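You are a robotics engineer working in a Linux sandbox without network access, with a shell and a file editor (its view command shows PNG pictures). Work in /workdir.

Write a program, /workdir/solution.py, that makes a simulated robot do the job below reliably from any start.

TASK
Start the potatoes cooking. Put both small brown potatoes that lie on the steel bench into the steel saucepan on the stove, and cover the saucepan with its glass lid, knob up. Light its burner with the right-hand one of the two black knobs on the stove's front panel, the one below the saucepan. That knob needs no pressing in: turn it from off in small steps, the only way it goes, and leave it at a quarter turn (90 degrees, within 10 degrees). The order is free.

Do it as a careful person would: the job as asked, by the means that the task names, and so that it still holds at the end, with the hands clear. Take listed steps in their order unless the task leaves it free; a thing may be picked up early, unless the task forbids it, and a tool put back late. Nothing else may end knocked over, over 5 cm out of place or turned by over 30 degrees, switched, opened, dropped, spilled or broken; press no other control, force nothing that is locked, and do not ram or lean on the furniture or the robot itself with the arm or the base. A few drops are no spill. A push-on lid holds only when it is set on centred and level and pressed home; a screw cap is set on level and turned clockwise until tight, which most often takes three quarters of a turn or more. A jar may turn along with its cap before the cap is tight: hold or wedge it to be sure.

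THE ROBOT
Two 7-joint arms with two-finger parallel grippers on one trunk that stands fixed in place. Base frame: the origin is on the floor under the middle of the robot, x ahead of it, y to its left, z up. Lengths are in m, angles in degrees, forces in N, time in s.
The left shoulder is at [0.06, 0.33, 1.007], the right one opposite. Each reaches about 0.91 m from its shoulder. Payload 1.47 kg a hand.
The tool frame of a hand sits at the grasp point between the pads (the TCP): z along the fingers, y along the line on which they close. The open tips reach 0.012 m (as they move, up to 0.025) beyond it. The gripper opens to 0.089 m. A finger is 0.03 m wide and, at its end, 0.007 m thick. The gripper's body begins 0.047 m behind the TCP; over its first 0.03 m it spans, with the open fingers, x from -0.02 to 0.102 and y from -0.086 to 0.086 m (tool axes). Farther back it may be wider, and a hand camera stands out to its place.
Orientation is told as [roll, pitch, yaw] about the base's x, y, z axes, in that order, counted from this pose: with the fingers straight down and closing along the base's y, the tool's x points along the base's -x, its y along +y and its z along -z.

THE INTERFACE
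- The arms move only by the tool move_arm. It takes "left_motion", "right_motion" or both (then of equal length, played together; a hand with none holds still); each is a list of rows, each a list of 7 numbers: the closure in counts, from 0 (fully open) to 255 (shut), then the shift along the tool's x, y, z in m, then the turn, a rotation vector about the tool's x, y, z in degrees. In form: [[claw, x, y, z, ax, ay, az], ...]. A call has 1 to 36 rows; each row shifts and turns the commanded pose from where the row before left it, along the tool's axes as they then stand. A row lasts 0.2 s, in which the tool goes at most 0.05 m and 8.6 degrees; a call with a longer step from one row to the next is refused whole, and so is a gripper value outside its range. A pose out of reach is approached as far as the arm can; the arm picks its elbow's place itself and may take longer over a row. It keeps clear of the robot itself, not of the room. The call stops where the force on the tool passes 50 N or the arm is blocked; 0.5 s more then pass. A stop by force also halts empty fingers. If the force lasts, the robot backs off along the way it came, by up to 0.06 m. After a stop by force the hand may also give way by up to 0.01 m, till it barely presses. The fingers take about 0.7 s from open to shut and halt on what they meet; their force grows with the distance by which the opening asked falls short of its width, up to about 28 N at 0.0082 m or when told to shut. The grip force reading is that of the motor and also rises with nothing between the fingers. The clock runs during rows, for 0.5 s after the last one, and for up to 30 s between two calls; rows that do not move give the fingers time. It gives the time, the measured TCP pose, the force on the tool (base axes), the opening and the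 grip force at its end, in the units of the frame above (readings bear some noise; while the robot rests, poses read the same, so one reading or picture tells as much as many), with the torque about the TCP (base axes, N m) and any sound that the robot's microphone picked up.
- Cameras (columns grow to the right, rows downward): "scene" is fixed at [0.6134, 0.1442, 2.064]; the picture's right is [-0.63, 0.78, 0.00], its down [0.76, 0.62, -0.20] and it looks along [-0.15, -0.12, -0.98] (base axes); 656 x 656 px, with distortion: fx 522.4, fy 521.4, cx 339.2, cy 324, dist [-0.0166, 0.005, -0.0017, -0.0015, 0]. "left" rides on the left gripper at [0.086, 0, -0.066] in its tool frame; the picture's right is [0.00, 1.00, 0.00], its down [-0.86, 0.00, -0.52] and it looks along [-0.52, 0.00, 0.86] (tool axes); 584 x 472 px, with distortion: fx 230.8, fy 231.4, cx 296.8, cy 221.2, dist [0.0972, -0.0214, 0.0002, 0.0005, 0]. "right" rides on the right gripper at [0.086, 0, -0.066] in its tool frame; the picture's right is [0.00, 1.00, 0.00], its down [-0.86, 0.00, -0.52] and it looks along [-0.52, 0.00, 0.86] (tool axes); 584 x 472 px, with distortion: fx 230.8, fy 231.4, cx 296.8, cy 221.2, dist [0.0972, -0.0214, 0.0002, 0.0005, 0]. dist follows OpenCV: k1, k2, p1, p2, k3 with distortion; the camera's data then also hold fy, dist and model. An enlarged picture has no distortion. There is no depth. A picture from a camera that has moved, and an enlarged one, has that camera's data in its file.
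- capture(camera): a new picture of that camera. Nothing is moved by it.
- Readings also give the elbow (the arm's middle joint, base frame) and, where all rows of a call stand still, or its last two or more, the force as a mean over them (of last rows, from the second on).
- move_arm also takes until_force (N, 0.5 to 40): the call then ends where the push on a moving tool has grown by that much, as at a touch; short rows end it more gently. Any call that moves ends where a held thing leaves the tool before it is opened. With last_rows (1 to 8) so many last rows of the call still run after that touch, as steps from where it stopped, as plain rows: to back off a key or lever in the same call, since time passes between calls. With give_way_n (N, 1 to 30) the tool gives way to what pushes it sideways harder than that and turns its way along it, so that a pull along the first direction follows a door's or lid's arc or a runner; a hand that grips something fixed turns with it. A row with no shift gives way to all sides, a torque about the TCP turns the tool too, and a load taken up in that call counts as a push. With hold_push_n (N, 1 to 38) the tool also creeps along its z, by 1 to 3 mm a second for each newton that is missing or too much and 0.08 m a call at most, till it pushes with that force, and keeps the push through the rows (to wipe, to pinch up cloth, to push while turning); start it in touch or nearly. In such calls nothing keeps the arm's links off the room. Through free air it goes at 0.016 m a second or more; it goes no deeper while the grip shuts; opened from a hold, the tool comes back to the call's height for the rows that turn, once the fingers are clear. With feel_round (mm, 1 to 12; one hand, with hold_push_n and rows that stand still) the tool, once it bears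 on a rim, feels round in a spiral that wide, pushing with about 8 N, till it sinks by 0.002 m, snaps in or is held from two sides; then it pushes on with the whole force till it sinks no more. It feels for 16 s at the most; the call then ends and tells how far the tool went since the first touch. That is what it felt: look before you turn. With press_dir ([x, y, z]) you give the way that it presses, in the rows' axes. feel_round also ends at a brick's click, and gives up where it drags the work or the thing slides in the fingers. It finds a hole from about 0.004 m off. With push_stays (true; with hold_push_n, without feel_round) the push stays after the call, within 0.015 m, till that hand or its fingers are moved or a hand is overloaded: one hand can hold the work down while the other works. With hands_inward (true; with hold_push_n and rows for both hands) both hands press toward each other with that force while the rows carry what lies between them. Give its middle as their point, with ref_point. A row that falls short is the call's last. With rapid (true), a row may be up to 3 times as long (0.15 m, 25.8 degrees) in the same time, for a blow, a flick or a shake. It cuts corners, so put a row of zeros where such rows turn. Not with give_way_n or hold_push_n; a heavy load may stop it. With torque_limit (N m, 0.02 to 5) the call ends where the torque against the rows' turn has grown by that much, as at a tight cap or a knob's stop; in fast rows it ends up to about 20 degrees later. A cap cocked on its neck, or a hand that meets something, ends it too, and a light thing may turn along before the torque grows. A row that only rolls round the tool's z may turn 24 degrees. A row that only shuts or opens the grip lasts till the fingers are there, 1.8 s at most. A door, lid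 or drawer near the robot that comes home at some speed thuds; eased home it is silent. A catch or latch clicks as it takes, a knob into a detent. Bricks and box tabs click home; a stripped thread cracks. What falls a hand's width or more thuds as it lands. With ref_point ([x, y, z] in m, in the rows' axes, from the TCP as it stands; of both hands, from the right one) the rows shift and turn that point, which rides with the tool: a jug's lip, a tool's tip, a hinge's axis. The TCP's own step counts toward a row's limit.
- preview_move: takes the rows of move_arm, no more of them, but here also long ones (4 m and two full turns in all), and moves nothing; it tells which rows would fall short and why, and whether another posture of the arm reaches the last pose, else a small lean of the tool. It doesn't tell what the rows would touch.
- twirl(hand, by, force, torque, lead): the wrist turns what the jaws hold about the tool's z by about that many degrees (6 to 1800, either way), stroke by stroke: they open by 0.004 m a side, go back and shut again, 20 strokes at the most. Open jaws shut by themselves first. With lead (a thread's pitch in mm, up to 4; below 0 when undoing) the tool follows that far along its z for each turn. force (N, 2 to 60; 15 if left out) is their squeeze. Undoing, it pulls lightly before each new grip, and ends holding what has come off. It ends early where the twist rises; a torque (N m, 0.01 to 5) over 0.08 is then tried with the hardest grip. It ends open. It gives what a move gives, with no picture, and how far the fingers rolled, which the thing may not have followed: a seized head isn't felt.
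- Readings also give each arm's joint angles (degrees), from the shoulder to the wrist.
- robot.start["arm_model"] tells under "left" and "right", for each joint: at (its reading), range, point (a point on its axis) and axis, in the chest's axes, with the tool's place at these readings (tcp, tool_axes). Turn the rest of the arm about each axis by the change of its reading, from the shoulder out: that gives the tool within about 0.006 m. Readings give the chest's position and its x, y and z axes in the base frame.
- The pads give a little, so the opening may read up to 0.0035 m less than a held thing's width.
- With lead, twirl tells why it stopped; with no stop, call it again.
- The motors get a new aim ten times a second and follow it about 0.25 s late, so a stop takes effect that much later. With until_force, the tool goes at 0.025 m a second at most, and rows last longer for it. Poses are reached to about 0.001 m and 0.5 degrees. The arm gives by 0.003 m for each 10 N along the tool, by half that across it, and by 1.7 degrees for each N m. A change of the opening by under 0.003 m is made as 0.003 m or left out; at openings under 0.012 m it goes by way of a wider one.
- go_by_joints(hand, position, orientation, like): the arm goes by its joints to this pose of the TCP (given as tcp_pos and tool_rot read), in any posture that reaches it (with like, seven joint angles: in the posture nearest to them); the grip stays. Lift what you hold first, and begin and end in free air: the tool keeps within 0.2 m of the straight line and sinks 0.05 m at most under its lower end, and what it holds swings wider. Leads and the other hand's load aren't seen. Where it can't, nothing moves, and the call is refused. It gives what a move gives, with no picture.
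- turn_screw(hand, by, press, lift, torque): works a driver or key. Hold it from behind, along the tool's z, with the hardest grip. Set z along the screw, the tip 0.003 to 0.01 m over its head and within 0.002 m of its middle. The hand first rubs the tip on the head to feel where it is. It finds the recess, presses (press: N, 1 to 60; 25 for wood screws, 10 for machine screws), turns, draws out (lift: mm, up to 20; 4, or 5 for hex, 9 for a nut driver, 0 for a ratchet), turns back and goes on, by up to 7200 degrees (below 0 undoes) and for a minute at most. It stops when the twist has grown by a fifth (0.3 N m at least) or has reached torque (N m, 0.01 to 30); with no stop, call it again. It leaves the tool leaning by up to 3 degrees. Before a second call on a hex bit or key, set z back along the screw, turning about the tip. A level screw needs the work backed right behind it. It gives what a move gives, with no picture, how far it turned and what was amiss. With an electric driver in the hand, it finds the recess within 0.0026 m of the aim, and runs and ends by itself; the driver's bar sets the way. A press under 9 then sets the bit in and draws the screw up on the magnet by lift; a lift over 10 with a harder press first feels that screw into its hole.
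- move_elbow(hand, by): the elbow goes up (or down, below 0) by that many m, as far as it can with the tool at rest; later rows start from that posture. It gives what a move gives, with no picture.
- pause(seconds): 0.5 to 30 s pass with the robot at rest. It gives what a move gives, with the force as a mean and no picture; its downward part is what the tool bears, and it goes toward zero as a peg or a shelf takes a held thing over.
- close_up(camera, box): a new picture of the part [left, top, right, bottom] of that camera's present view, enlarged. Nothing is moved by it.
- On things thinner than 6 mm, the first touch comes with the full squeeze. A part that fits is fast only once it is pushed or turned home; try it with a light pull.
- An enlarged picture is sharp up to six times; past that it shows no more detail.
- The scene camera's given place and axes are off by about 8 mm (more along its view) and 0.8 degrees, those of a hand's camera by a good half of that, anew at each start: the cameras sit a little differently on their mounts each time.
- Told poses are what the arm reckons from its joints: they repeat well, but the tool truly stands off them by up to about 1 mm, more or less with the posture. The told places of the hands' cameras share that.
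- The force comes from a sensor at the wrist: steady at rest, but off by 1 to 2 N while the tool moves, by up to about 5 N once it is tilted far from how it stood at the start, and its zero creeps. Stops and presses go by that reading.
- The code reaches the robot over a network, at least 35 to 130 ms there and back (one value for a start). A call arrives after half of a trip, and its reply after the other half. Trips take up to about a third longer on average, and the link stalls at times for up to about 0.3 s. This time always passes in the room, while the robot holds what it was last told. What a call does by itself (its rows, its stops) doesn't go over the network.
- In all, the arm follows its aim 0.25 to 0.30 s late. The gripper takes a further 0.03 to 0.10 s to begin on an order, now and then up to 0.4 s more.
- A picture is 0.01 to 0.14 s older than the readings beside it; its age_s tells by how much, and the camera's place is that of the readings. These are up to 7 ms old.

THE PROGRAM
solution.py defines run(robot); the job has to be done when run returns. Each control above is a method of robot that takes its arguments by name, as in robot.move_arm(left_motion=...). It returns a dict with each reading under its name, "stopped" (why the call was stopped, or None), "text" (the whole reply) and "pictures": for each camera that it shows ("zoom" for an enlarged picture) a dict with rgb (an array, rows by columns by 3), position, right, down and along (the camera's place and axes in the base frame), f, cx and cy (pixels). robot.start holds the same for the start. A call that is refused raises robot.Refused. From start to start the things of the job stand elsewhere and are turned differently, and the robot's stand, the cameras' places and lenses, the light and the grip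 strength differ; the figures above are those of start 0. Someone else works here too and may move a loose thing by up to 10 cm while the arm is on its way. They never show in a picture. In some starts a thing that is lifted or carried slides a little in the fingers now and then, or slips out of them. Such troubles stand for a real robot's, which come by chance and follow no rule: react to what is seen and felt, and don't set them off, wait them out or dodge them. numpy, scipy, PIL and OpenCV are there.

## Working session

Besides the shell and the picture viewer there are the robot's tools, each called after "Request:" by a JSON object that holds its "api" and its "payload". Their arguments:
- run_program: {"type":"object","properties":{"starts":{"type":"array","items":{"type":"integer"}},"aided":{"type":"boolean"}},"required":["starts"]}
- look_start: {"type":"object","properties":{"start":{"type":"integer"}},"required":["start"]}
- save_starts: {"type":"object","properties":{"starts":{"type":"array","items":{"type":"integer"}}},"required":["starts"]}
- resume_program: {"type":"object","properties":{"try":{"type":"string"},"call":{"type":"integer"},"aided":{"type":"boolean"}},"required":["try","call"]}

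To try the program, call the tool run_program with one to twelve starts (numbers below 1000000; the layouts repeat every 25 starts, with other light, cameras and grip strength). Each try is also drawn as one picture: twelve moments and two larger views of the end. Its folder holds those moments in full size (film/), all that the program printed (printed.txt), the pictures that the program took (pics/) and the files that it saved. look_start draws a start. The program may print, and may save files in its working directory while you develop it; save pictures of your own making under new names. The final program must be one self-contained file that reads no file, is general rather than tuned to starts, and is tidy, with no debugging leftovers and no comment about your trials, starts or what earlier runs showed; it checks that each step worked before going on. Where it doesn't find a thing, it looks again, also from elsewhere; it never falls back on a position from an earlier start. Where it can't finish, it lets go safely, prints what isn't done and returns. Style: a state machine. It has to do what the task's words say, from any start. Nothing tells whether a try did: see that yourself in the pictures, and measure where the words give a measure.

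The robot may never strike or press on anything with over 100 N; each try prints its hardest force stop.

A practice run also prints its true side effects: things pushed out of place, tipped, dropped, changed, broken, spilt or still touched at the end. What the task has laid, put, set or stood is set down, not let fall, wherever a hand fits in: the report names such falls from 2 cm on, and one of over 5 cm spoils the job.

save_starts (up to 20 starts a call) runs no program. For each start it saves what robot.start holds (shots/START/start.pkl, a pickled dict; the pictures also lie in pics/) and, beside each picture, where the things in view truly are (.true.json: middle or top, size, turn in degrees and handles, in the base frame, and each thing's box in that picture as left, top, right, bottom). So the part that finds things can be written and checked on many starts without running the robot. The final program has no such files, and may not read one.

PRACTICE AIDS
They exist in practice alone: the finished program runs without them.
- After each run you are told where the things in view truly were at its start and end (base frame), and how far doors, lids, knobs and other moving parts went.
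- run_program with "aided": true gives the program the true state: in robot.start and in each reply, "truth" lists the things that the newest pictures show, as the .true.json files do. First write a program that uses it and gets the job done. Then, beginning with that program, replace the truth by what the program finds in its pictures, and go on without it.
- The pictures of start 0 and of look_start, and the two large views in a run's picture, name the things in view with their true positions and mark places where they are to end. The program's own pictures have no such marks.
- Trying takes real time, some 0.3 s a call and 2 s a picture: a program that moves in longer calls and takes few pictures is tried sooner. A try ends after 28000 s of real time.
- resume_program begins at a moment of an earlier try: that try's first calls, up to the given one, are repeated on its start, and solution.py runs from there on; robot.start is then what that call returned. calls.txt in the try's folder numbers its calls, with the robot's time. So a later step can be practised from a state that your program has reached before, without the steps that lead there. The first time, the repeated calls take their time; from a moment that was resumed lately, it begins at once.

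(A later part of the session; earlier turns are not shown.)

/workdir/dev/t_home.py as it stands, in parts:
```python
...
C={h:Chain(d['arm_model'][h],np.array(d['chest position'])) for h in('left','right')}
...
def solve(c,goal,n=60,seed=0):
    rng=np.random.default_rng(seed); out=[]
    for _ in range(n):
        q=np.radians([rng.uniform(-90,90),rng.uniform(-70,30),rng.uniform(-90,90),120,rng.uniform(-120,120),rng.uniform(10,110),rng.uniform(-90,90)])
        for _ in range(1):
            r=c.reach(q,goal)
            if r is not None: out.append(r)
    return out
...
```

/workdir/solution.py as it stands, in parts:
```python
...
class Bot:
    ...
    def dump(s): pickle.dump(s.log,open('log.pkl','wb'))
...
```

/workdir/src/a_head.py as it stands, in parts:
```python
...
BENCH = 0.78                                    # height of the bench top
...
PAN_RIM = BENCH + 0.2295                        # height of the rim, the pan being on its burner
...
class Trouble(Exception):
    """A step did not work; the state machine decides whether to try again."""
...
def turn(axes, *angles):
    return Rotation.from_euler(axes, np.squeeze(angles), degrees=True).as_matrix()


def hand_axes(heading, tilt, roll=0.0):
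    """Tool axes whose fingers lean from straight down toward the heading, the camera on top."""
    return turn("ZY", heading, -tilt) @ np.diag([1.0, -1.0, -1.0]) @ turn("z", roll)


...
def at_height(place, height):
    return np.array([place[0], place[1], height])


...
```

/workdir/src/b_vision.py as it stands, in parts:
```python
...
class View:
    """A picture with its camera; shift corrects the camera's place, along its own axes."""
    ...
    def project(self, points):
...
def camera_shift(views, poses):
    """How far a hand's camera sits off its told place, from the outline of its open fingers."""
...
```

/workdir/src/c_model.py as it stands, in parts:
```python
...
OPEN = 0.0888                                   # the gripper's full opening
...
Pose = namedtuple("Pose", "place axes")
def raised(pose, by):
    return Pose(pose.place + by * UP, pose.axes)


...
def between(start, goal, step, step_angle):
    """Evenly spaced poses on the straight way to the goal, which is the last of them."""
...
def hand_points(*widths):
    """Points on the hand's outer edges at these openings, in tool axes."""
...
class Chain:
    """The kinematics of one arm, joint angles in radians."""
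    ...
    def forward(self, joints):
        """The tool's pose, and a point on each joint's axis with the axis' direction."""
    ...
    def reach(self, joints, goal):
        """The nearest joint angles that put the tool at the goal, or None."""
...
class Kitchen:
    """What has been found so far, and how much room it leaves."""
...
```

```bash
cd /workdir; cat dev/e3.py; echo ------; cat dev/t_home.py; echo -----; cat dev/m7.py; echo -----; cat dev/t_vis.py; cat runs/005_start3/printed.txt | head -60
```

```text
def run(robot):
    b=Bot(robot)
    T={t['name']:t for t in robot.start['truth']}
    knob=np.array(T['right knob of the stove']['centre']); lid=np.array(T['saucepan lid']['centre'])
    pan=knob+[0.175,-0.056,0.17]
    def look(h,P,half,tag):
        p,R=b.pose(h)
        pic=dict(robot.start['pictures'][h]); pic['position']=p+R@[0.086,0,-0.066]; pic['right']=R[:,1]; pic['down']=R@[-0.856,0,-0.517]; pic['along']=R@[-0.517,0,0.856]
        b.snap(h,box_at(pic,np.array(P),half),tag=tag)
    b.go('left',[0.35,0.33,1.2])
    b.joints('right',[0.45,-0.15,1.05],aim(20,30),like=[20,-20,0,120,0,60,0])
    b.snap('right',tag='fing')
    b.snap('right',[60,260,260,440],tag='fingL'); b.snap('right',[335,260,535,440],tag='fingR')
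    b.go('right',knob+[-0.10,0,0.06],aim(0,70)); look('right',knob,50,'knob')
    b.go('right',knob+[-0.05,0,0.025],aim(0,70)); look('right',knob,60,'knob')
    b.go('right',knob+[-0.08,0,0.05],aim(0,70,-60)); look('right',knob,50,'knob')
    b.go('right',knob+[-0.08,0.0,0.05],aim(0,70,60)); look('right',knob,50,'knob')
    b.go('right',knob+[-0.06,-0.02,0.05],aim(15,40,0)); look('right',knob,50,'knob')
    b.go('right',knob+[-0.1,-0.1,0.05],aim(50,70,0)); look('right',knob,50,'knob')
    b.go('right',[0.42,-0.03,0.85],aim(85,75,-90)); look('right',lid,70,'lid')
    b.go('right',[0.42,-0.03,0.87],aim(85,90,-90)); look('right',lid,70,'lid')
    b.go('right',[0.42,0.1,0.92],aim(70,60,0)); look('right',lid,100,'lid')
    b.go('right',[0.42,0.05,1.1],aim(60,100,0)); b.snap('right',tag='wall')
    b.go('right',[0.45,-0.1,1.1],aim(20,60,0)); look('right',pan,90,'pan')
    b.go('right',pan+[-0.08,-0.04,0.10],aim(20,50)); look('right',pan,130,'pan')
    b.go('right',pan+[-0.08,-0.04,0.12],aim(20,50,80)); look('right',pan,130,'pan')
    b.go('right',[0.45,-0.15,1.1],aim(20,30))
    b.dump()
------
for f in ('a_head','b_vision','c_model'): exec(open(f'src/{f}.py').read())
import pickle,time
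np.set_printoptions(precision=3, suppress=True, linewidth=200)
d=pickle.load(open('shots/3/start.pkl','rb'))
C={h:Chain(d['arm_model'][h],np.array(d['chest position'])) for h in('left','right')}
def follow(c,q,stops):
    out=[]
    for g in stops:
        for p in between(c.forward(q)[0],g,0.025,5):
            q=c.reach(q,p)
            if q is None: return None
            out.append(q)
    return np.array(out)
def solve(c,goal,n=60,seed=0):
    rng=np.random.default_rng(seed); out=[]
    for _ in range(n):
        q=np.radians([rng.uniform(-90,90),rng.uniform(-70,30),rng.uniform(-90,90),120,rng.uniform(-120,120),rng.uniform(10,110),rng.uniform(-90,90)])
        for _ in range(1):
            r=c.reach(q,goal)
            if r is not None: out.append(r)
    return out
if __name__=='__main__':
  c=C['right']
  home=Pose(np.array([0.45,-0.15,1.12]),hand_axes(20,40))
  for q in sorted(solve(c,home,25),key=lambda q:q[0]):
    P=c.forward(q)[1]; s=''
    for kx,ky in((0.507,0.05),(0.507,-0.05),(0.607,0.05),(0.607,-0.05)):
        k=np.array([kx,ky,0.832])
        stops=[Pose(k+[-0.12,0,0.12],hand_axes(0,65)),Pose(k+[-0.013,0,0.003],hand_axes(0,78))]+[Pose(k+[-0.013,0,0.004],hand_axes(0,78-r/9,-r)) for r in(30,60,90)]
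        Q=follow(c,q,stops)
        if Q is None: s+=' none';continue
        low=min((b[0][:,2]-b[1]).min() for b in map(c.balls,Q))
        s+=f' | {low:.3f} {np.degrees(Q[-1]).round().astype(int)}'
    print(np.degrees(q).round().astype(int),P[3].round(2),s)
-----
exec(open('dev/base.py').read()); exec(open('dev/geo.py').read())
H=np.vstack([hand_points(0.037),hand_points(0.05)]); print(H.shape)
def ring(P,c,r0,r1,z0,z1):
    rho=np.hypot(P[...,0]-c[0],P[...,1]-c[1]); a=np.maximum(r0-rho,rho-r1); b=np.maximum(z0-P[...,2],P[...,2]-z1)
    return np.hypot(np.maximum(a,0),np.maximum(b,0))+np.minimum(np.maximum(a,b),0)
S=np.array([0.06,-0.33,1.007])
for pan in ([0.8,-0.006],[0.75,-0.056],[0.7,-0.106]):
  pan=np.array(pan); az0=np.degrees(np.arctan2(pan[1]-S[1],pan[0]-S[0]))
  for gap in (0.008,0.014):
   for roll in (0,30,45,60,90,-90):
    best=[]
    for tilt in range(10,55,3):
      R=aim(az0,tilt,roll); e=R[:,2].copy(); e[2]=0; e/=np.linalg.norm(e); n=np.array([-e[1],e[0],0])
      low=np.linalg.norm(R[2]*[0.0255,0.02,0.016])
      for u in np.arange(-0.01,0.056,0.003):
        for v in (0,):
          c=np.r_[pan,0.922+gap+low]+u*e+v*n
          p=c-R[:,2]*0.010
          w=p-R[:,2]*0.247; d=w-S; dz=d@R[:,2]; dist=np.hypot(dz,np.sqrt(d@d-dz*dz)-0.076)
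          if dist>0.635: continue
          P=p+H@R.T
          cl=min(ring(P,pan,0.081,0.089,0.9,1.0095).min(),0.081-np.hypot(u,v)-0.024)
          best.append((round(cl,4),tilt,round(u,3),round(dist,3),round(P[:,2].min()-0.922,4)))
    print(pan,gap,'roll',roll,[tuple(map(float,b)) for b in sorted(best)[::-1][:2]])
-----
exec(open('src/a_head.py').read()); exec(open('src/b_vision.py').read())
import pickle,glob,json,time
np.set_printoptions(precision=1, suppress=True, linewidth=200)
DOWN=np.diag([-1.,1,-1])
for f in sorted(glob.glob('shots/*/start.pkl'),key=lambda s:int(s.split('/')[1])):
    d=pickle.load(open(f,'rb')); t0=time.time()
    V={}
    for h in('left','right'):
        pose=(np.array(d[h+'_tcp_pos']),turn('xyz',*d[h+'_tool_rot'])@DOWN)
        V[h]=View(d['pictures'][h],camera_shift([View(d['pictures'][h])],[pose]))
    V['scene']=View(d['pictures']['scene'])
    T={}
    for c in V:
        for t in json.load(open(f.replace('start.pkl',f'pics/000_{c}.true.json')))['things']: T[(t['name'],tuple(t['centre']))]=t
    g=lambda n:[np.array(k[1]) for k in T if k[0]==n]
    knob=g('right knob of the stove')[0]; tp=knob+[0.175,-0.056,0]
    hv=[V['left'],V['right']]
    pan,s=find_pan(hv,[0.72,-0.05],(0.2,0.3))
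    hd=heading_of(find_handle(hv,pan))
    bowl=find_bowl(hv,[0.55,-0.35],(0.2,0.25))
    lid,s2=find_lid(hv,np.array([0.43,0.2,BENCH+LID_HEAD]),(0.22,0.42))
    out=f"{f.split('/')[1]:>2} pan {(pan-tp)[:2]*1000} {s:.2f} hd {hd:.0f} bowl {None if bowl is None else (bowl-knob-[0.055,-0.35,0])[:2]*1000} lid {(lid-g('saucepan lid')[0])[:2]*1000} {s2:.2f} |"
    for c in V:
        ps=find_potatoes(V[c],np.array([0.45,-0.12,0.796]),(0.27,0.55)); out+=' '+c[0]+':'
        for p in ps:
            e=min(((apart(p.place,np.array(k[1])),T[k]['yaw']) for k in T if k[0]=='new potato'))
            out+=f" {e[0]*1000:.0f}/{(p.heading-e[1]+90)%180-90:.0f}/{p.contrast:.1f}" if e[0]<0.04 else f" FALSE{(p.place-knob)[:2]*100}{p.contrast:.1f}"
    print(out,f'{time.time()-t0:.1f}s')
left t 2.0 want [0.35 0.33 1.2 ] at [0.3498, 0.3303, 1.1993] [-0.1, 0.1, 0.0] q [30.3, -32.1, -17.9, 105.3, -9.6, 105.4, -167.6] F [0.1, 0.3, -0.1] T [-0.05, -0.01, -0.01] w 0.0888 stop None pics []
right t 5.8 want [ 0.45 -0.15  1.05] at [0.45, -0.1506, 1.05] [0.0, 29.9, -159.9] q [32.9, -31.0, -6.4, 143.1, -10.4, 38.4, 12.8] F [-0.2, 0.1, -0.6] T [-0.01, -0.07, -0.01] w 0.0888 stop None pics []
right t 8.1 want [0.475 0.    0.892] at [0.4757, 0.0003, 0.8922] [0.1, 70.0, -179.9] q [-48.6, -73.6, 93.9, 143.5, -33.0, -11.1, 112.8] F [-0.3, 0.2, -0.8] T [-0.02, -0.14, -0.02] w 0.0888 stop None pics []
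right t 10.0 want [0.525 0.    0.857] at [0.5248, 0.0006, 0.8575] [0.1, 70.0, -179.9] q [-60.2, -81.1, 98.6, 136.3, -28.7, -17.1, 114.2] F [-0.4, 0.4, -0.9] T [-0.03, -0.18, -0.05] w 0.0888 stop None pics []
right t 12.4 want [0.495 0.    0.882] at [0.4952, -0.0001, 0.8819] [67.1, 28.2, -101.3] q [-54.5, -80.4, 90.0, 135.3, -63.2, -16.1, 84.4] F [-0.5, 0.3, -0.6] T [-0.02, -0.12, -0.03] w 0.0888 stop None pics []
right t 16.3 want [0.495 0.    0.882] at [0.4949, -0.0001, 0.8815] [-67.3, 28.1, 101.0] q [-53.0, -73.6, 102.5, 142.9, 0.0, -13.1, 144.7] F [-0.3, 0.3, -0.8] T [-0.02, -0.16, -0.04] w 0.0888 stop None pics []
right t 20.0 want [ 0.515 -0.02   0.882] at [0.5154, -0.0194, 0.8817] [0.2, 39.9, -164.9] q [-98.8, -14.7, 127.7, 132.4, -66.1, 0.5, 84.7] F [-0.2, 0.2, -0.3] T [-0.04, -0.08, -0.02] w 0.0888 stop None pics []
right t 22.3 want [ 0.475 -0.1    0.882] at [0.475, -0.1008, 0.8814] [-0.4, 69.9, -130.2] q [-117.8, -50.1, 124.3, 148.4, -36.6, -94.4, 31.6] F [-0.8, 0.6, -0.6] T [0.04, -0.11, -0.13] w 0.0888 stop None pics []
right t 25.9 want [ 0.42 -0.03  0.85] at [0.4197, -0.0301, 0.852] [75.3, -0.5, -5.0] q [-145.0, -50.4, 152.8, 129.5, -68.4, -93.3, -79.7] F [-2.0, -0.5, 5.1] T [-0.11, -0.01, -0.16] w 0.0881 stop None pics []
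right t 27.1 want [ 0.42 -0.03  0.87] at [0.4224, -0.0326, 0.8628] [82.1, -0.7, -5.0] q [-154.2, -51.3, 162.2, 128.0, -70.4, -94.4, -84.0] F [-1.0, 0.2, 2.0] T [-0.04, -0.01, -0.1] w 0.0888 stop stopped in row 2 (right hand): the arm was blocked (hand on something outside); the commanded pose is now the measured one pics []
right t 30.6 want [0.42 0.1  0.92] at [0.4213, 0.1003, 0.9199] [-0.3, 60.4, -110.6] q [-122.0, -22.7, 151.5, 135.4, -53.6, -50.6, 30.4] F [-0.5, 0.1, -0.3] T [0.03, -0.07, -0.05] w 0.0888 stop None pics []
right t 32.6 want [0.42 0.05 1.1 ] at [0.4192, 0.0504, 1.1002] [177.2, 80.2, 57.8] q [-117.0, -15.9, 149.2, 145.6, -25.3, -84.8, 15.8] F [-1.1, 0.3, 0.2] T [0.0, 0.02, -0.15] w 0.0888 stop None pics []
right t 35.1 want [ 0.45 -0.1   1.1 ] at [0.4498, -0.0997, 1.0994] [-1.1, 59.9, -161.1] q [-113.8, 22.8, 170.6, 137.8, 103.0, -34.8, -87.7] F [-0.4, 0.3, -0.5] T [0.01, -0.13, -0.05] w 0.0888 stop None pics []
right t 37.8 want [ 0.67  -0.096  1.102] at [0.6698, -0.096, 1.1016] [0.5, 49.9, -159.8] q [-16.9, 40.3, 76.6, 74.5, 109.1, -53.2, -137.0] F [-0.2, 0.2, -0.7] T [0.0, -0.12, -0.03] w 0.0888 stop None pics []
right t 40.7 want [ 0.67  -0.096  1.122] at [0.6702, -0.0964, 1.1224] [-49.8, 7.6, 116.4] q [-12.1, 35.8, 66.7, 68.0, 121.1, -51.2, -64.9] F [0.0, 0.5, -0.6] T [-0.02, -0.1, -0.06] w 0.0888 stop None pics []
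right t 43.6 want [ 0.45 -0.15  1.1 ] at [0.449, -0.1512, 1.1011] [0.4, 29.9, -159.8] q [-57.3, 30.7, 116.7, 104.8, 131.2, -68.9, -133.0] F [-0.5, -0.2, -0.2] T [0.03, -0.08, -0.01] w 0.0888 stop None pics []
```

View /workdir/start0/pics/000_scene.png

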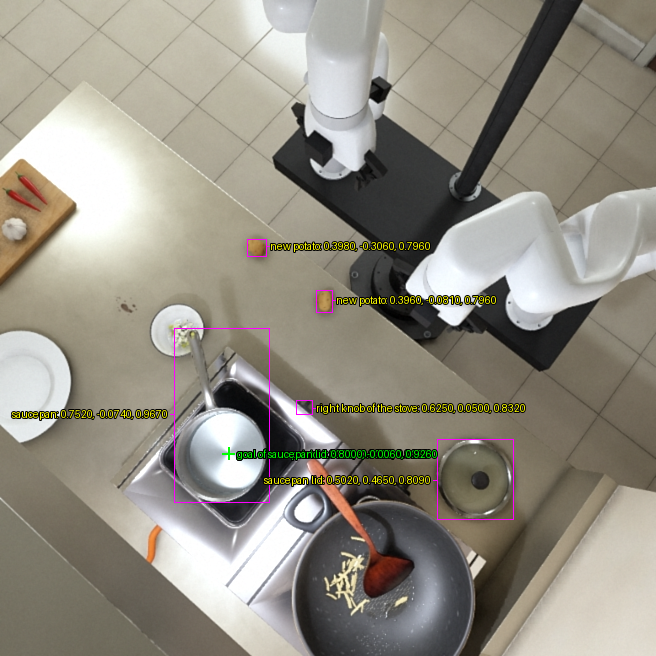

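View /workdir/runs/005_start3/film.png

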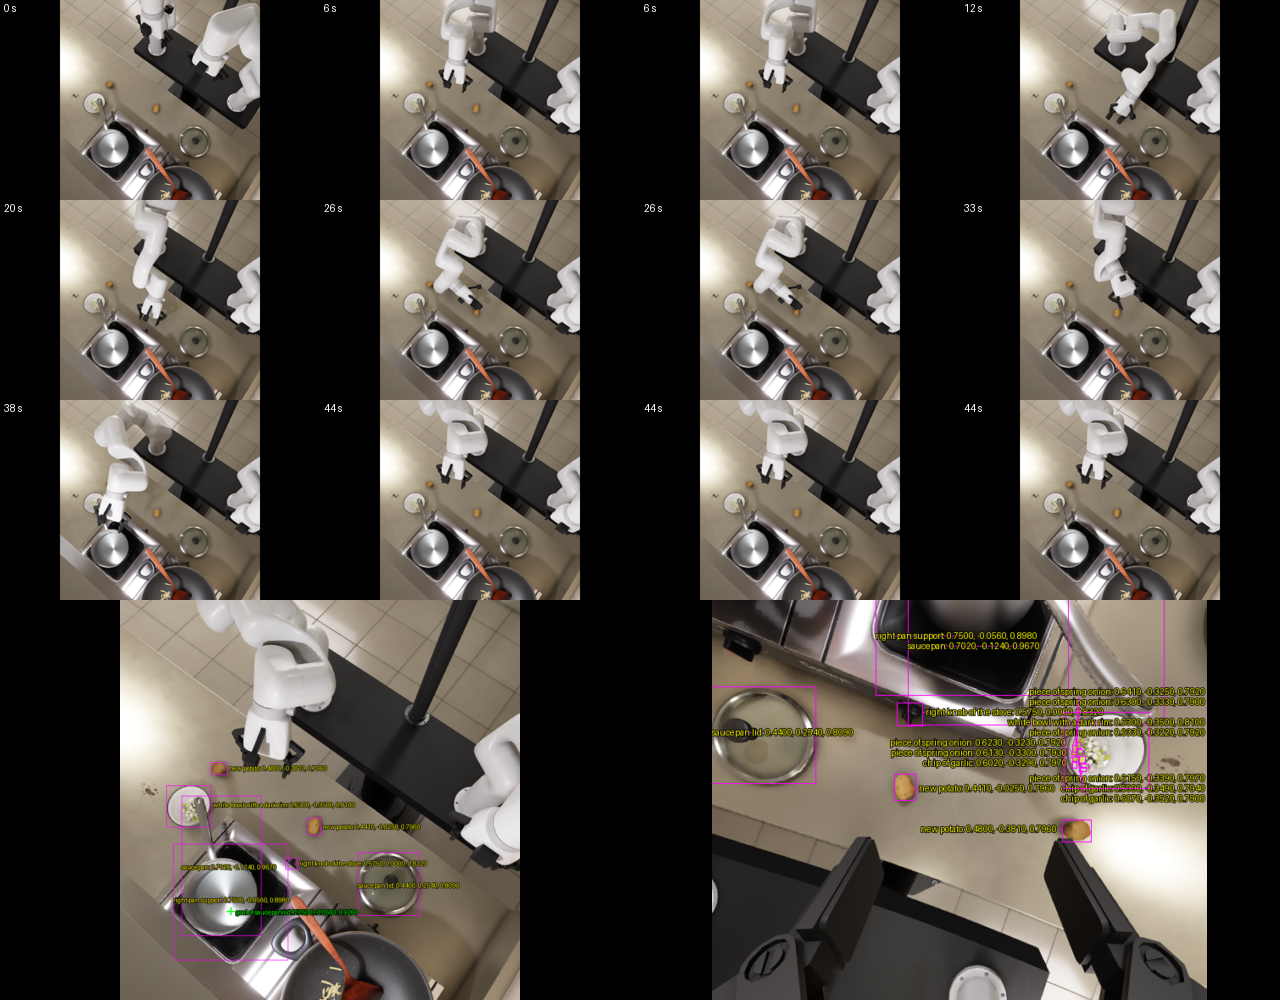

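```bash
cd /workdir; cat > dev/layouts.py <<'E'
import pickle,glob,json,numpy as np
def layouts():
    out={}
    for s in range(15):
        T={}
        for f in glob.glob(f'shots/{s}/pics/*.true.json'):
            for t in json.load(open(f))['things']: T[(t['name'],tuple(t['centre']))]=t
        g=lambda n:[T[k] for k in T if k[0]==n]
        out[s]=dict(knob=np.array(g('right knob of the stove')[0]['centre']),lid=np.array(g('saucepan lid')[0]['centre']),pots=[(np.array(p['centre']),p['yaw']) for p in g('new potato')])
    return out
if __name__=='__main__':
    for s,l in layouts().items():
        d=pickle.load(open(f'shots/{s}/start.pkl','rb'))
        print(s,l['knob'],l['lid'][:2],[(p[:2].tolist(),y) for p,y in l['pots']],d['left_tcp_pos'],d['right_tcp_pos'])
E
python3 dev/layouts.py
cat > dev/t_left.py <<'E'
exec(open('dev/t_home.py').read().split("if __name__")[0])
c=C['left']
print(np.degrees(c.limits), c.directions)
for home in (Pose(np.array([0.42,0.27,1.15]),hand_axes(-10,35)),):
  for q in sorted(solve(c,home,30),key=lambda q:q[0]):
    print(np.degrees(q).round().astype(int),c.forward(q)[1][3].round(2))
E
python3 dev/t_left.py
```

```text
0 [0.625 0.05  0.832] [0.502 0.465] [([0.396, -0.081], -127.0), ([0.398, -0.306], -76.0)] [0.369, 0.1328, 1.2267] [0.2966, -0.1215, 1.2983]
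1 [ 0.575 -0.05   0.832] [0.435 0.301] [([0.354, -0.146], 44.0), ([0.344, -0.29], -127.0)] [0.3026, 0.1066, 1.2857] [0.3199, -0.2256, 1.2598]
2 [0.525 0.    0.832] [0.411 0.413] [([0.27, 0.078], -105.0), ([0.332, -0.364], -42.0)] [0.3705, 0.1263, 1.2058] [0.3532, -0.17, 1.2486]
3 [0.575 0.    0.832] [0.44  0.254] [([0.424, -0.046], -142.0), ([0.48, -0.381], 124.0)] [0.303, 0.1044, 1.3006] [0.2873, -0.1413, 1.2788]
4 [ 0.625 -0.05   0.832] [0.491 0.239] [([0.601, -0.02], -34.0), ([0.424, -0.371], 7.0)] [0.3665, 0.138, 1.2053] [0.2925, -0.1301, 1.2655]
5 [0.575 0.05  0.832] [0.49  0.165] [([0.407, -0.268], -48.0), ([0.497, -0.289], -71.0)] [0.3083, 0.0869, 1.2922] [0.3406, -0.193, 1.2527]
6 [0.625 0.    0.832] [0.452 0.202] [([0.544, -0.062], 17.0), ([0.571, -0.202], -55.0)] [0.3745, 0.1141, 1.2318] [0.2906, -0.1335, 1.316]
7 [0.525 0.05  0.832] [0.426 0.431] [([0.383, 0.024], 9.0), ([0.442, -0.283], -129.0)] [0.3504, 0.1733, 1.2388] [0.309, -0.0837, 1.284]
8 [0.575 0.    0.832] [0.482 0.105] [([0.433, -0.371], 97.0), ([0.316, -0.221], -35.0)] [0.3779, 0.1037, 1.2052] [0.3234, -0.2203, 1.2544]
9 [0.525 0.    0.832] [0.334 0.442] [([0.251, -0.087], 66.0), ([0.282, -0.423], 178.0)] [0.3578, 0.1591, 1.2263] [0.2868, -0.1425, 1.2734]
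10 [ 0.625 -0.05   0.832] [0.525 0.345] [([0.466, -0.078], 61.0), ([0.537, -0.409], 129.0)] [0.3803, 0.0927, 1.2052] [0.3504, -0.1748, 1.2054]
11 [ 0.575 -0.05   0.832] [0.459 0.157] [([0.34, -0.243], -58.0), ([0.447, -0.482], -138.0)] [0.3118, 0.0766, 1.2884] [0.2621, -0.185, 1.3241]
12 [0.575 0.05  0.832] [0.489 0.166] [([0.31, 0.101], 19.0), ([0.328, -0.219], 0.0)] [0.3686, 0.1311, 1.2059] [0.3761, -0.1095, 1.2385]
13 [0.575 0.    0.832] [0.452 0.206] [([0.335, -0.073], 65.0), ([0.38, -0.206], -50.0)] [0.3606, 0.1517, 1.2588] [0.2789, -0.1574, 1.322]
14 [0.525 0.05  0.832] [0.386 0.492] [([0.343, 0.04], 98.0), ([0.463, -0.333], 85.0)] [0.3515, 0.172, 1.2052] [0.308, -0.0864, 1.2827]
[[-175. -116. -175.   -3. -175.  -95. -175.]
 [ 175.  118.  175.  181.  175.  178.  175.]] [[ 0.     0.    -1.   ]
 [ 0.603  0.797  0.   ]
 [ 0.137 -0.103 -0.985]
 [ 0.663  0.749  0.013]
 [-0.637  0.574 -0.514]
 [ 0.669  0.743  0.   ]
 [-0.     0.     1.   ]]
[-103   67  148  135  -55   80   43] [0.03 0.58 1.16]
[-66 -71  32 134  60  87 -48] [-0.02  0.08  1.14]
[-64 -70  32 135  58  85 -47] [-0.03  0.08  1.15]
[-61 -68  32 135  57  83 -45] [-0.04  0.09  1.16]
[-57 -66  32 135  54  79 -43] [-0.05  0.11  1.17]
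[-45 -60  29 136  46  71 -37] [-0.09  0.15  1.19]
[-21 -52  19 139  27  59 -22] [-0.12  0.24  1.23]
[-19 -51  17 139  25  58 -21] [-0.12  0.25  1.23]
[-16 -51  16 139  22  57 -19] [-0.12  0.26  1.23]
[ -6 -49  10 140  14  55 -12] [-0.13  0.3   1.24]
[ -5 -49   9 140  13  55 -11] [-0.13  0.31  1.24]
[ -2 -49   7 140  10  54  -9] [-0.13  0.32  1.24]
[  3 -48   4 140   7  54  -6] [-0.12  0.33  1.24]
[  9 -48   0 140   1  53  -1] [-0.12  0.36  1.24]
[ 10 -48   0 140   0  53  -1] [-0.12  0.36  1.24]
[ 19 -49  -7 140  -9  54   6] [-0.11  0.4   1.24]
[ 22 -49  -8 140 -11  54   9] [-0.11  0.41  1.24]
[ 34 -51 -15 139 -21  57  17] [-0.09  0.45  1.23]
[ 35 -51 -16 139 -23  57  18] [-0.09  0.46  1.23]
[ 38 -51 -18 139 -25  58  19] [-0.09  0.46  1.23]
[ 54 -57 -26 137 -38  65  30] [-0.05  0.52  1.21]
[ 58 -58 -27 137 -41  67  32] [-0.04  0.53  1.2 ]
[ 67 -62 -30 136 -47  72  37] [-0.01  0.56  1.19]
[ 70 -64 -31 136 -50  75  39] [0.   0.57 1.18]
[ 77 -67 -32 135 -55  81  43] [0.03 0.58 1.16]
[ 82 -70 -33 135 -58  84  45] [0.05 0.59 1.15]
[ 130   63 -150  136   49   75  -40] [-0.07  0.13  1.18]
```

```bash
cd /workdir; cat > src/d_hand.py <<'E'
# ---------------------------------------------------------------- the hands

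FINGERS_DOWN = np.diag([-1.0, 1.0, -1.0])       # the tool axes that are told as no turn at all
Way = namedtuple("Way", "stops joints")
HOMES = {"left": (Pose(np.array([0.42, 0.27, 1.15]), hand_axes(-10, 35)), [10, -48, 0, 140, 0, 53, 0]),
         "right": (Pose(np.array([0.45, -0.15, 1.14]), hand_axes(20, 40)), [60, -43, -26, 140, -39, 44, 34])}
ASIDE = {"left": Pose(np.array([0.38, 0.40, 1.17]), hand_axes(0, 25)),
         "right": Pose(np.array([0.40, -0.42, 1.17]), hand_axes(0, 25))}


class Hand:
    """One arm with its gripper and its camera."""

    def __init__(self, robot, name, kitchen):
        self.robot, self.name, self.kitchen = robot, name, kitchen
        self.reading = robot.start
        self.chain = Chain(robot.start["arm_model"][name], np.array(robot.start["chest position"]))
        self.home, self.posture = HOMES[name]
        self.claw = 0
        self.load = np.zeros((0, 3))            # points on the thing held, in tool axes
        self.samples = [(View(robot.start["pictures"][name]), self.pose)]
        self.shift = camera_shift(*zip(*self.samples))

    def told(self, what):
        return np.array(self.reading[f"{self.name}_{what}"], float)

    @property
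    def pose(self):
        return Pose(self.told("tcp_pos"), turn("xyz", *self.told("tool_rot")) @ FINGERS_DOWN)

    @property
    def width(self):
        return float(self.told("grip_width"))

    @property
    def here(self):
        return Way([self.pose], np.radians(self.told("joint angles")))

    # seeing

    def look(self):
        """A new picture; the first few with open fingers also serve to place the camera."""
        picture = self.robot.capture(camera=self.name)["pictures"][self.name]
        if self.width > OPEN - 0.001 and len(self.samples) < 4:
            self.samples.append((View(picture), self.pose))
            self.shift = camera_shift(*zip(*self.samples))
        return View(picture, self.shift)

    def look_closer(self, view, point, radius):
        """An enlarged picture of what lies within the radius of a point in the present view."""
        size = np.array(view.rgb.shape[1::-1])
        half = np.clip(view.focal[0] * radius / np.linalg.norm(point - view.origin), 40, size[1] / 2)
        middle = np.clip(view.project(point), half, size - half)
        box = [int(edge) for edge in (*(middle - half), *(middle + half))]
        return View(self.robot.close_up(camera=self.name, box=box)["pictures"]["zoom"], self.shift)

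    # planning

    def room(self, pose, body, without=()):
        """The room that points riding with the tool have at a pose."""
        points = pose.place + body @ pose.axes.T
        return min(self.kitchen.room(points, without).min(), points[:, 2].min() - BENCH)

    def rehearse(self, way, stops, body, margin, without=()):
        """The way continued through the stops, or None if that is out of reach or too tight."""
        if way is None:
            return None
        pose, joints = way.stops[-1], way.joints
        for stop in stops:
            for pose in between(pose, stop, 0.015, 6):
                joints = self.chain.reach(joints, pose)
                if joints is None or self.room(pose, body, without) < margin:
                    return None
                balls, radii = self.chain.balls(joints)
                gaps = np.minimum(self.kitchen.room(balls), balls[:, 2] - BENCH)
                if (gaps < radii).any():
                    return None
        return Way(way.stops + stops, joints)

    def route(self, way, goal, body):
        """The way continued to the goal: straight, over things or round by home; else None."""
        if way is None:
            return None
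        start = way.stops[-1]
        margin = min(0.025, 0.8 * self.room(start, body), 0.8 * self.room(goal, body))
        detours = [[]]
        for height in BENCH + np.array([0.12, 0.2, 0.34]):
            detours.append([raised(end, height - end.place[2]) for end in (start, goal)
                            if end.place[2] < height])
        detours += [[self.home], [raised(start, 0.1), self.home, raised(goal, 0.1)]]
        ways = (self.rehearse(way, stops + [goal], body, margin) for stops in detours)
        return next(filter(None, ways), None)

    def body(self, *widths):
        """Points on the hand, as it is or at these openings, and on what it holds."""
        return np.vstack([hand_points(*widths or [self.width]), self.load])

    # moving

    def play(self, rows, **options):
        """Run rows; tell whether all of them ran."""
        for first in range(0, len(rows), 36):
            motion = {f"{self.name}_motion": rows[first:first + 36]}
            self.reading = self.robot.move_arm(**motion, **options)
            if self.reading["stopped"]:
                return False
        return True

    def glide(self, stops, step=0.03, start=None, **options):
        """Go straight through the stops, from the present pose; tell whether nothing stopped it."""
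        rows, last = [], start or self.pose
        for stop in stops:
            for pose in between(last, stop, step, 7):
                twist = Rotation.from_matrix(last.axes.T @ pose.axes).as_rotvec(degrees=True)
                rows.append([self.claw, *((pose.place - last.place) @ last.axes).tolist(), *twist.tolist()])
                last = pose
        return self.play(rows, **options)

    def follow(self, stops, step=0.03):
        """Go through the stops in free air and arrive."""
        for remaining in (stops, stops[-1:]):
            if not self.glide(remaining, step):
                raise Trouble(f"the {self.name} arm was stopped: {self.reading['stopped']}")
            miss = np.linalg.norm(self.pose.place - stops[-1].place)
            if miss < 0.0015:
                return
        if miss > 0.006:
            raise Trouble(f"the {self.name} arm fell short by {miss:.3f} m")

    def go(self, goal, step=0.03):
        way = self.route(self.here, goal, self.body())
        if way is None:
            raise Trouble(f"the {self.name} arm has no free way to {goal.place.round(3)}")
        self.follow(way.stops[1:], step)

    def go_home(self):
        """Go to the home pose and take the posture from which the work is planned."""
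        if self.pose.place[2] < self.home.place[2] - 0.02:
            self.go(self.home)
        if abs(self.told("joint angles") - self.posture).max() > 15:
            angles = Rotation.from_matrix(self.home.axes @ FINGERS_DOWN).as_euler("xyz", degrees=True)
            self.reading = self.robot.go_by_joints(hand=self.name, position=self.home.place.tolist(),
                                                   orientation=angles.tolist(), like=self.posture)

    def go_aside(self):
        if np.linalg.norm(self.pose.place - ASIDE[self.name].place) > 0.02:
            self.go_home()
            self.go(ASIDE[self.name])

    def grip(self, width):
        self.claw = int(round(255 * (1 - width / OPEN)))
        self.play([[self.claw, 0, 0, 0, 0, 0, 0]])


E
cat > dev/wrap.py <<'E'

# ---- dev wrapper
import pickle as _pk
np.set_printoptions(precision=4, suppress=True, linewidth=200)
_inner=run
class _Spy:
    def __init__(s,r):
        s._r=r; s.start=r.start; s.Refused=r.Refused; s.log=[('start',{},r.start)]; s.truth={}; s._see(r.start)
    def _see(s,rep):
        if rep.get('truth'): s.last_truth=rep['truth']
    def __getattr__(s,n):
        f=getattr(s._r,n)
        def g(**kw):
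            rep=f(**kw); s.log.append((n,kw,rep)); s._see(rep)
            if n in('move_arm','go_by_joints'):
                h=kw.get('hand') or ('left' if 'left_motion' in kw else 'right')
                print(f"   [{len(s.log)-1}] {n[:2]} {h[0]} t{rep['time_s']} p{rep[h+'_tcp_pos']} r{rep[h+'_tool_rot']} q{np.round(rep[h+'_joint angles']).astype(int).tolist()} F{rep[h+'_force']} T{rep[h+'_torque']} w{rep[h+'_grip_width']}", ('STOP '+rep['stopped']) if rep['stopped'] else '', [l for l in rep['text'].split('\n') if 'sound' in l.lower() or 'heard' in l.lower()] or '')
            return rep
        return g
def run(robot):
    spy=_Spy(robot)
    try: _inner(spy)
    finally: _pk.dump(spy.log,open('log.pkl','wb'))
E
cat > dev/e4.py <<'E'
def run(robot):
    T={t['name']:t for t in robot.start['truth']}
    knob=np.array(T['right knob of the stove']['centre']); pan=at_height(knob+[0.175,-0.056,0],PAN_RIM)
    k=Kitchen([np.array([0.06,s*0.33,1.007]) for s in(1,-1)])
    L,R=Hand(robot,'left',k),Hand(robot,'right',k)
    L.go_home(); L.look(); L.go_aside(); L.look()
    R.go_home(); R.look()
    R.go(Pose(np.array([0.50,-0.10,1.17]),hand_axes(10,62))); R.look()
    k.pan=pan
    R.go(Pose(pan+[-0.09,-0.04,0.11],hand_axes(20,50))); R.look()
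    R.go(Pose(pan+[-0.16,-0.10,0.13],hand_axes(20,40))); R.look()
    R.go_home()
    R.go(Pose(at_height(pan+[-0.34,0.10,0],0.95),hand_axes(10,62))); v=R.look()
    R.look_closer(v,knob,0.07); R.look_closer(v,knob+[0,0.29,0],0.07)
    R.go(Pose(knob+[-0.075,0,0.025],hand_axes(0,72))); v=R.look(); R.look_closer(v,knob,0.03)
    R.go_home()
E
cat src/a_head.py src/b_vision.py src/c_model.py src/d_hand.py dev/e4.py dev/wrap.py > solution.py
```

```text
(no output)
```

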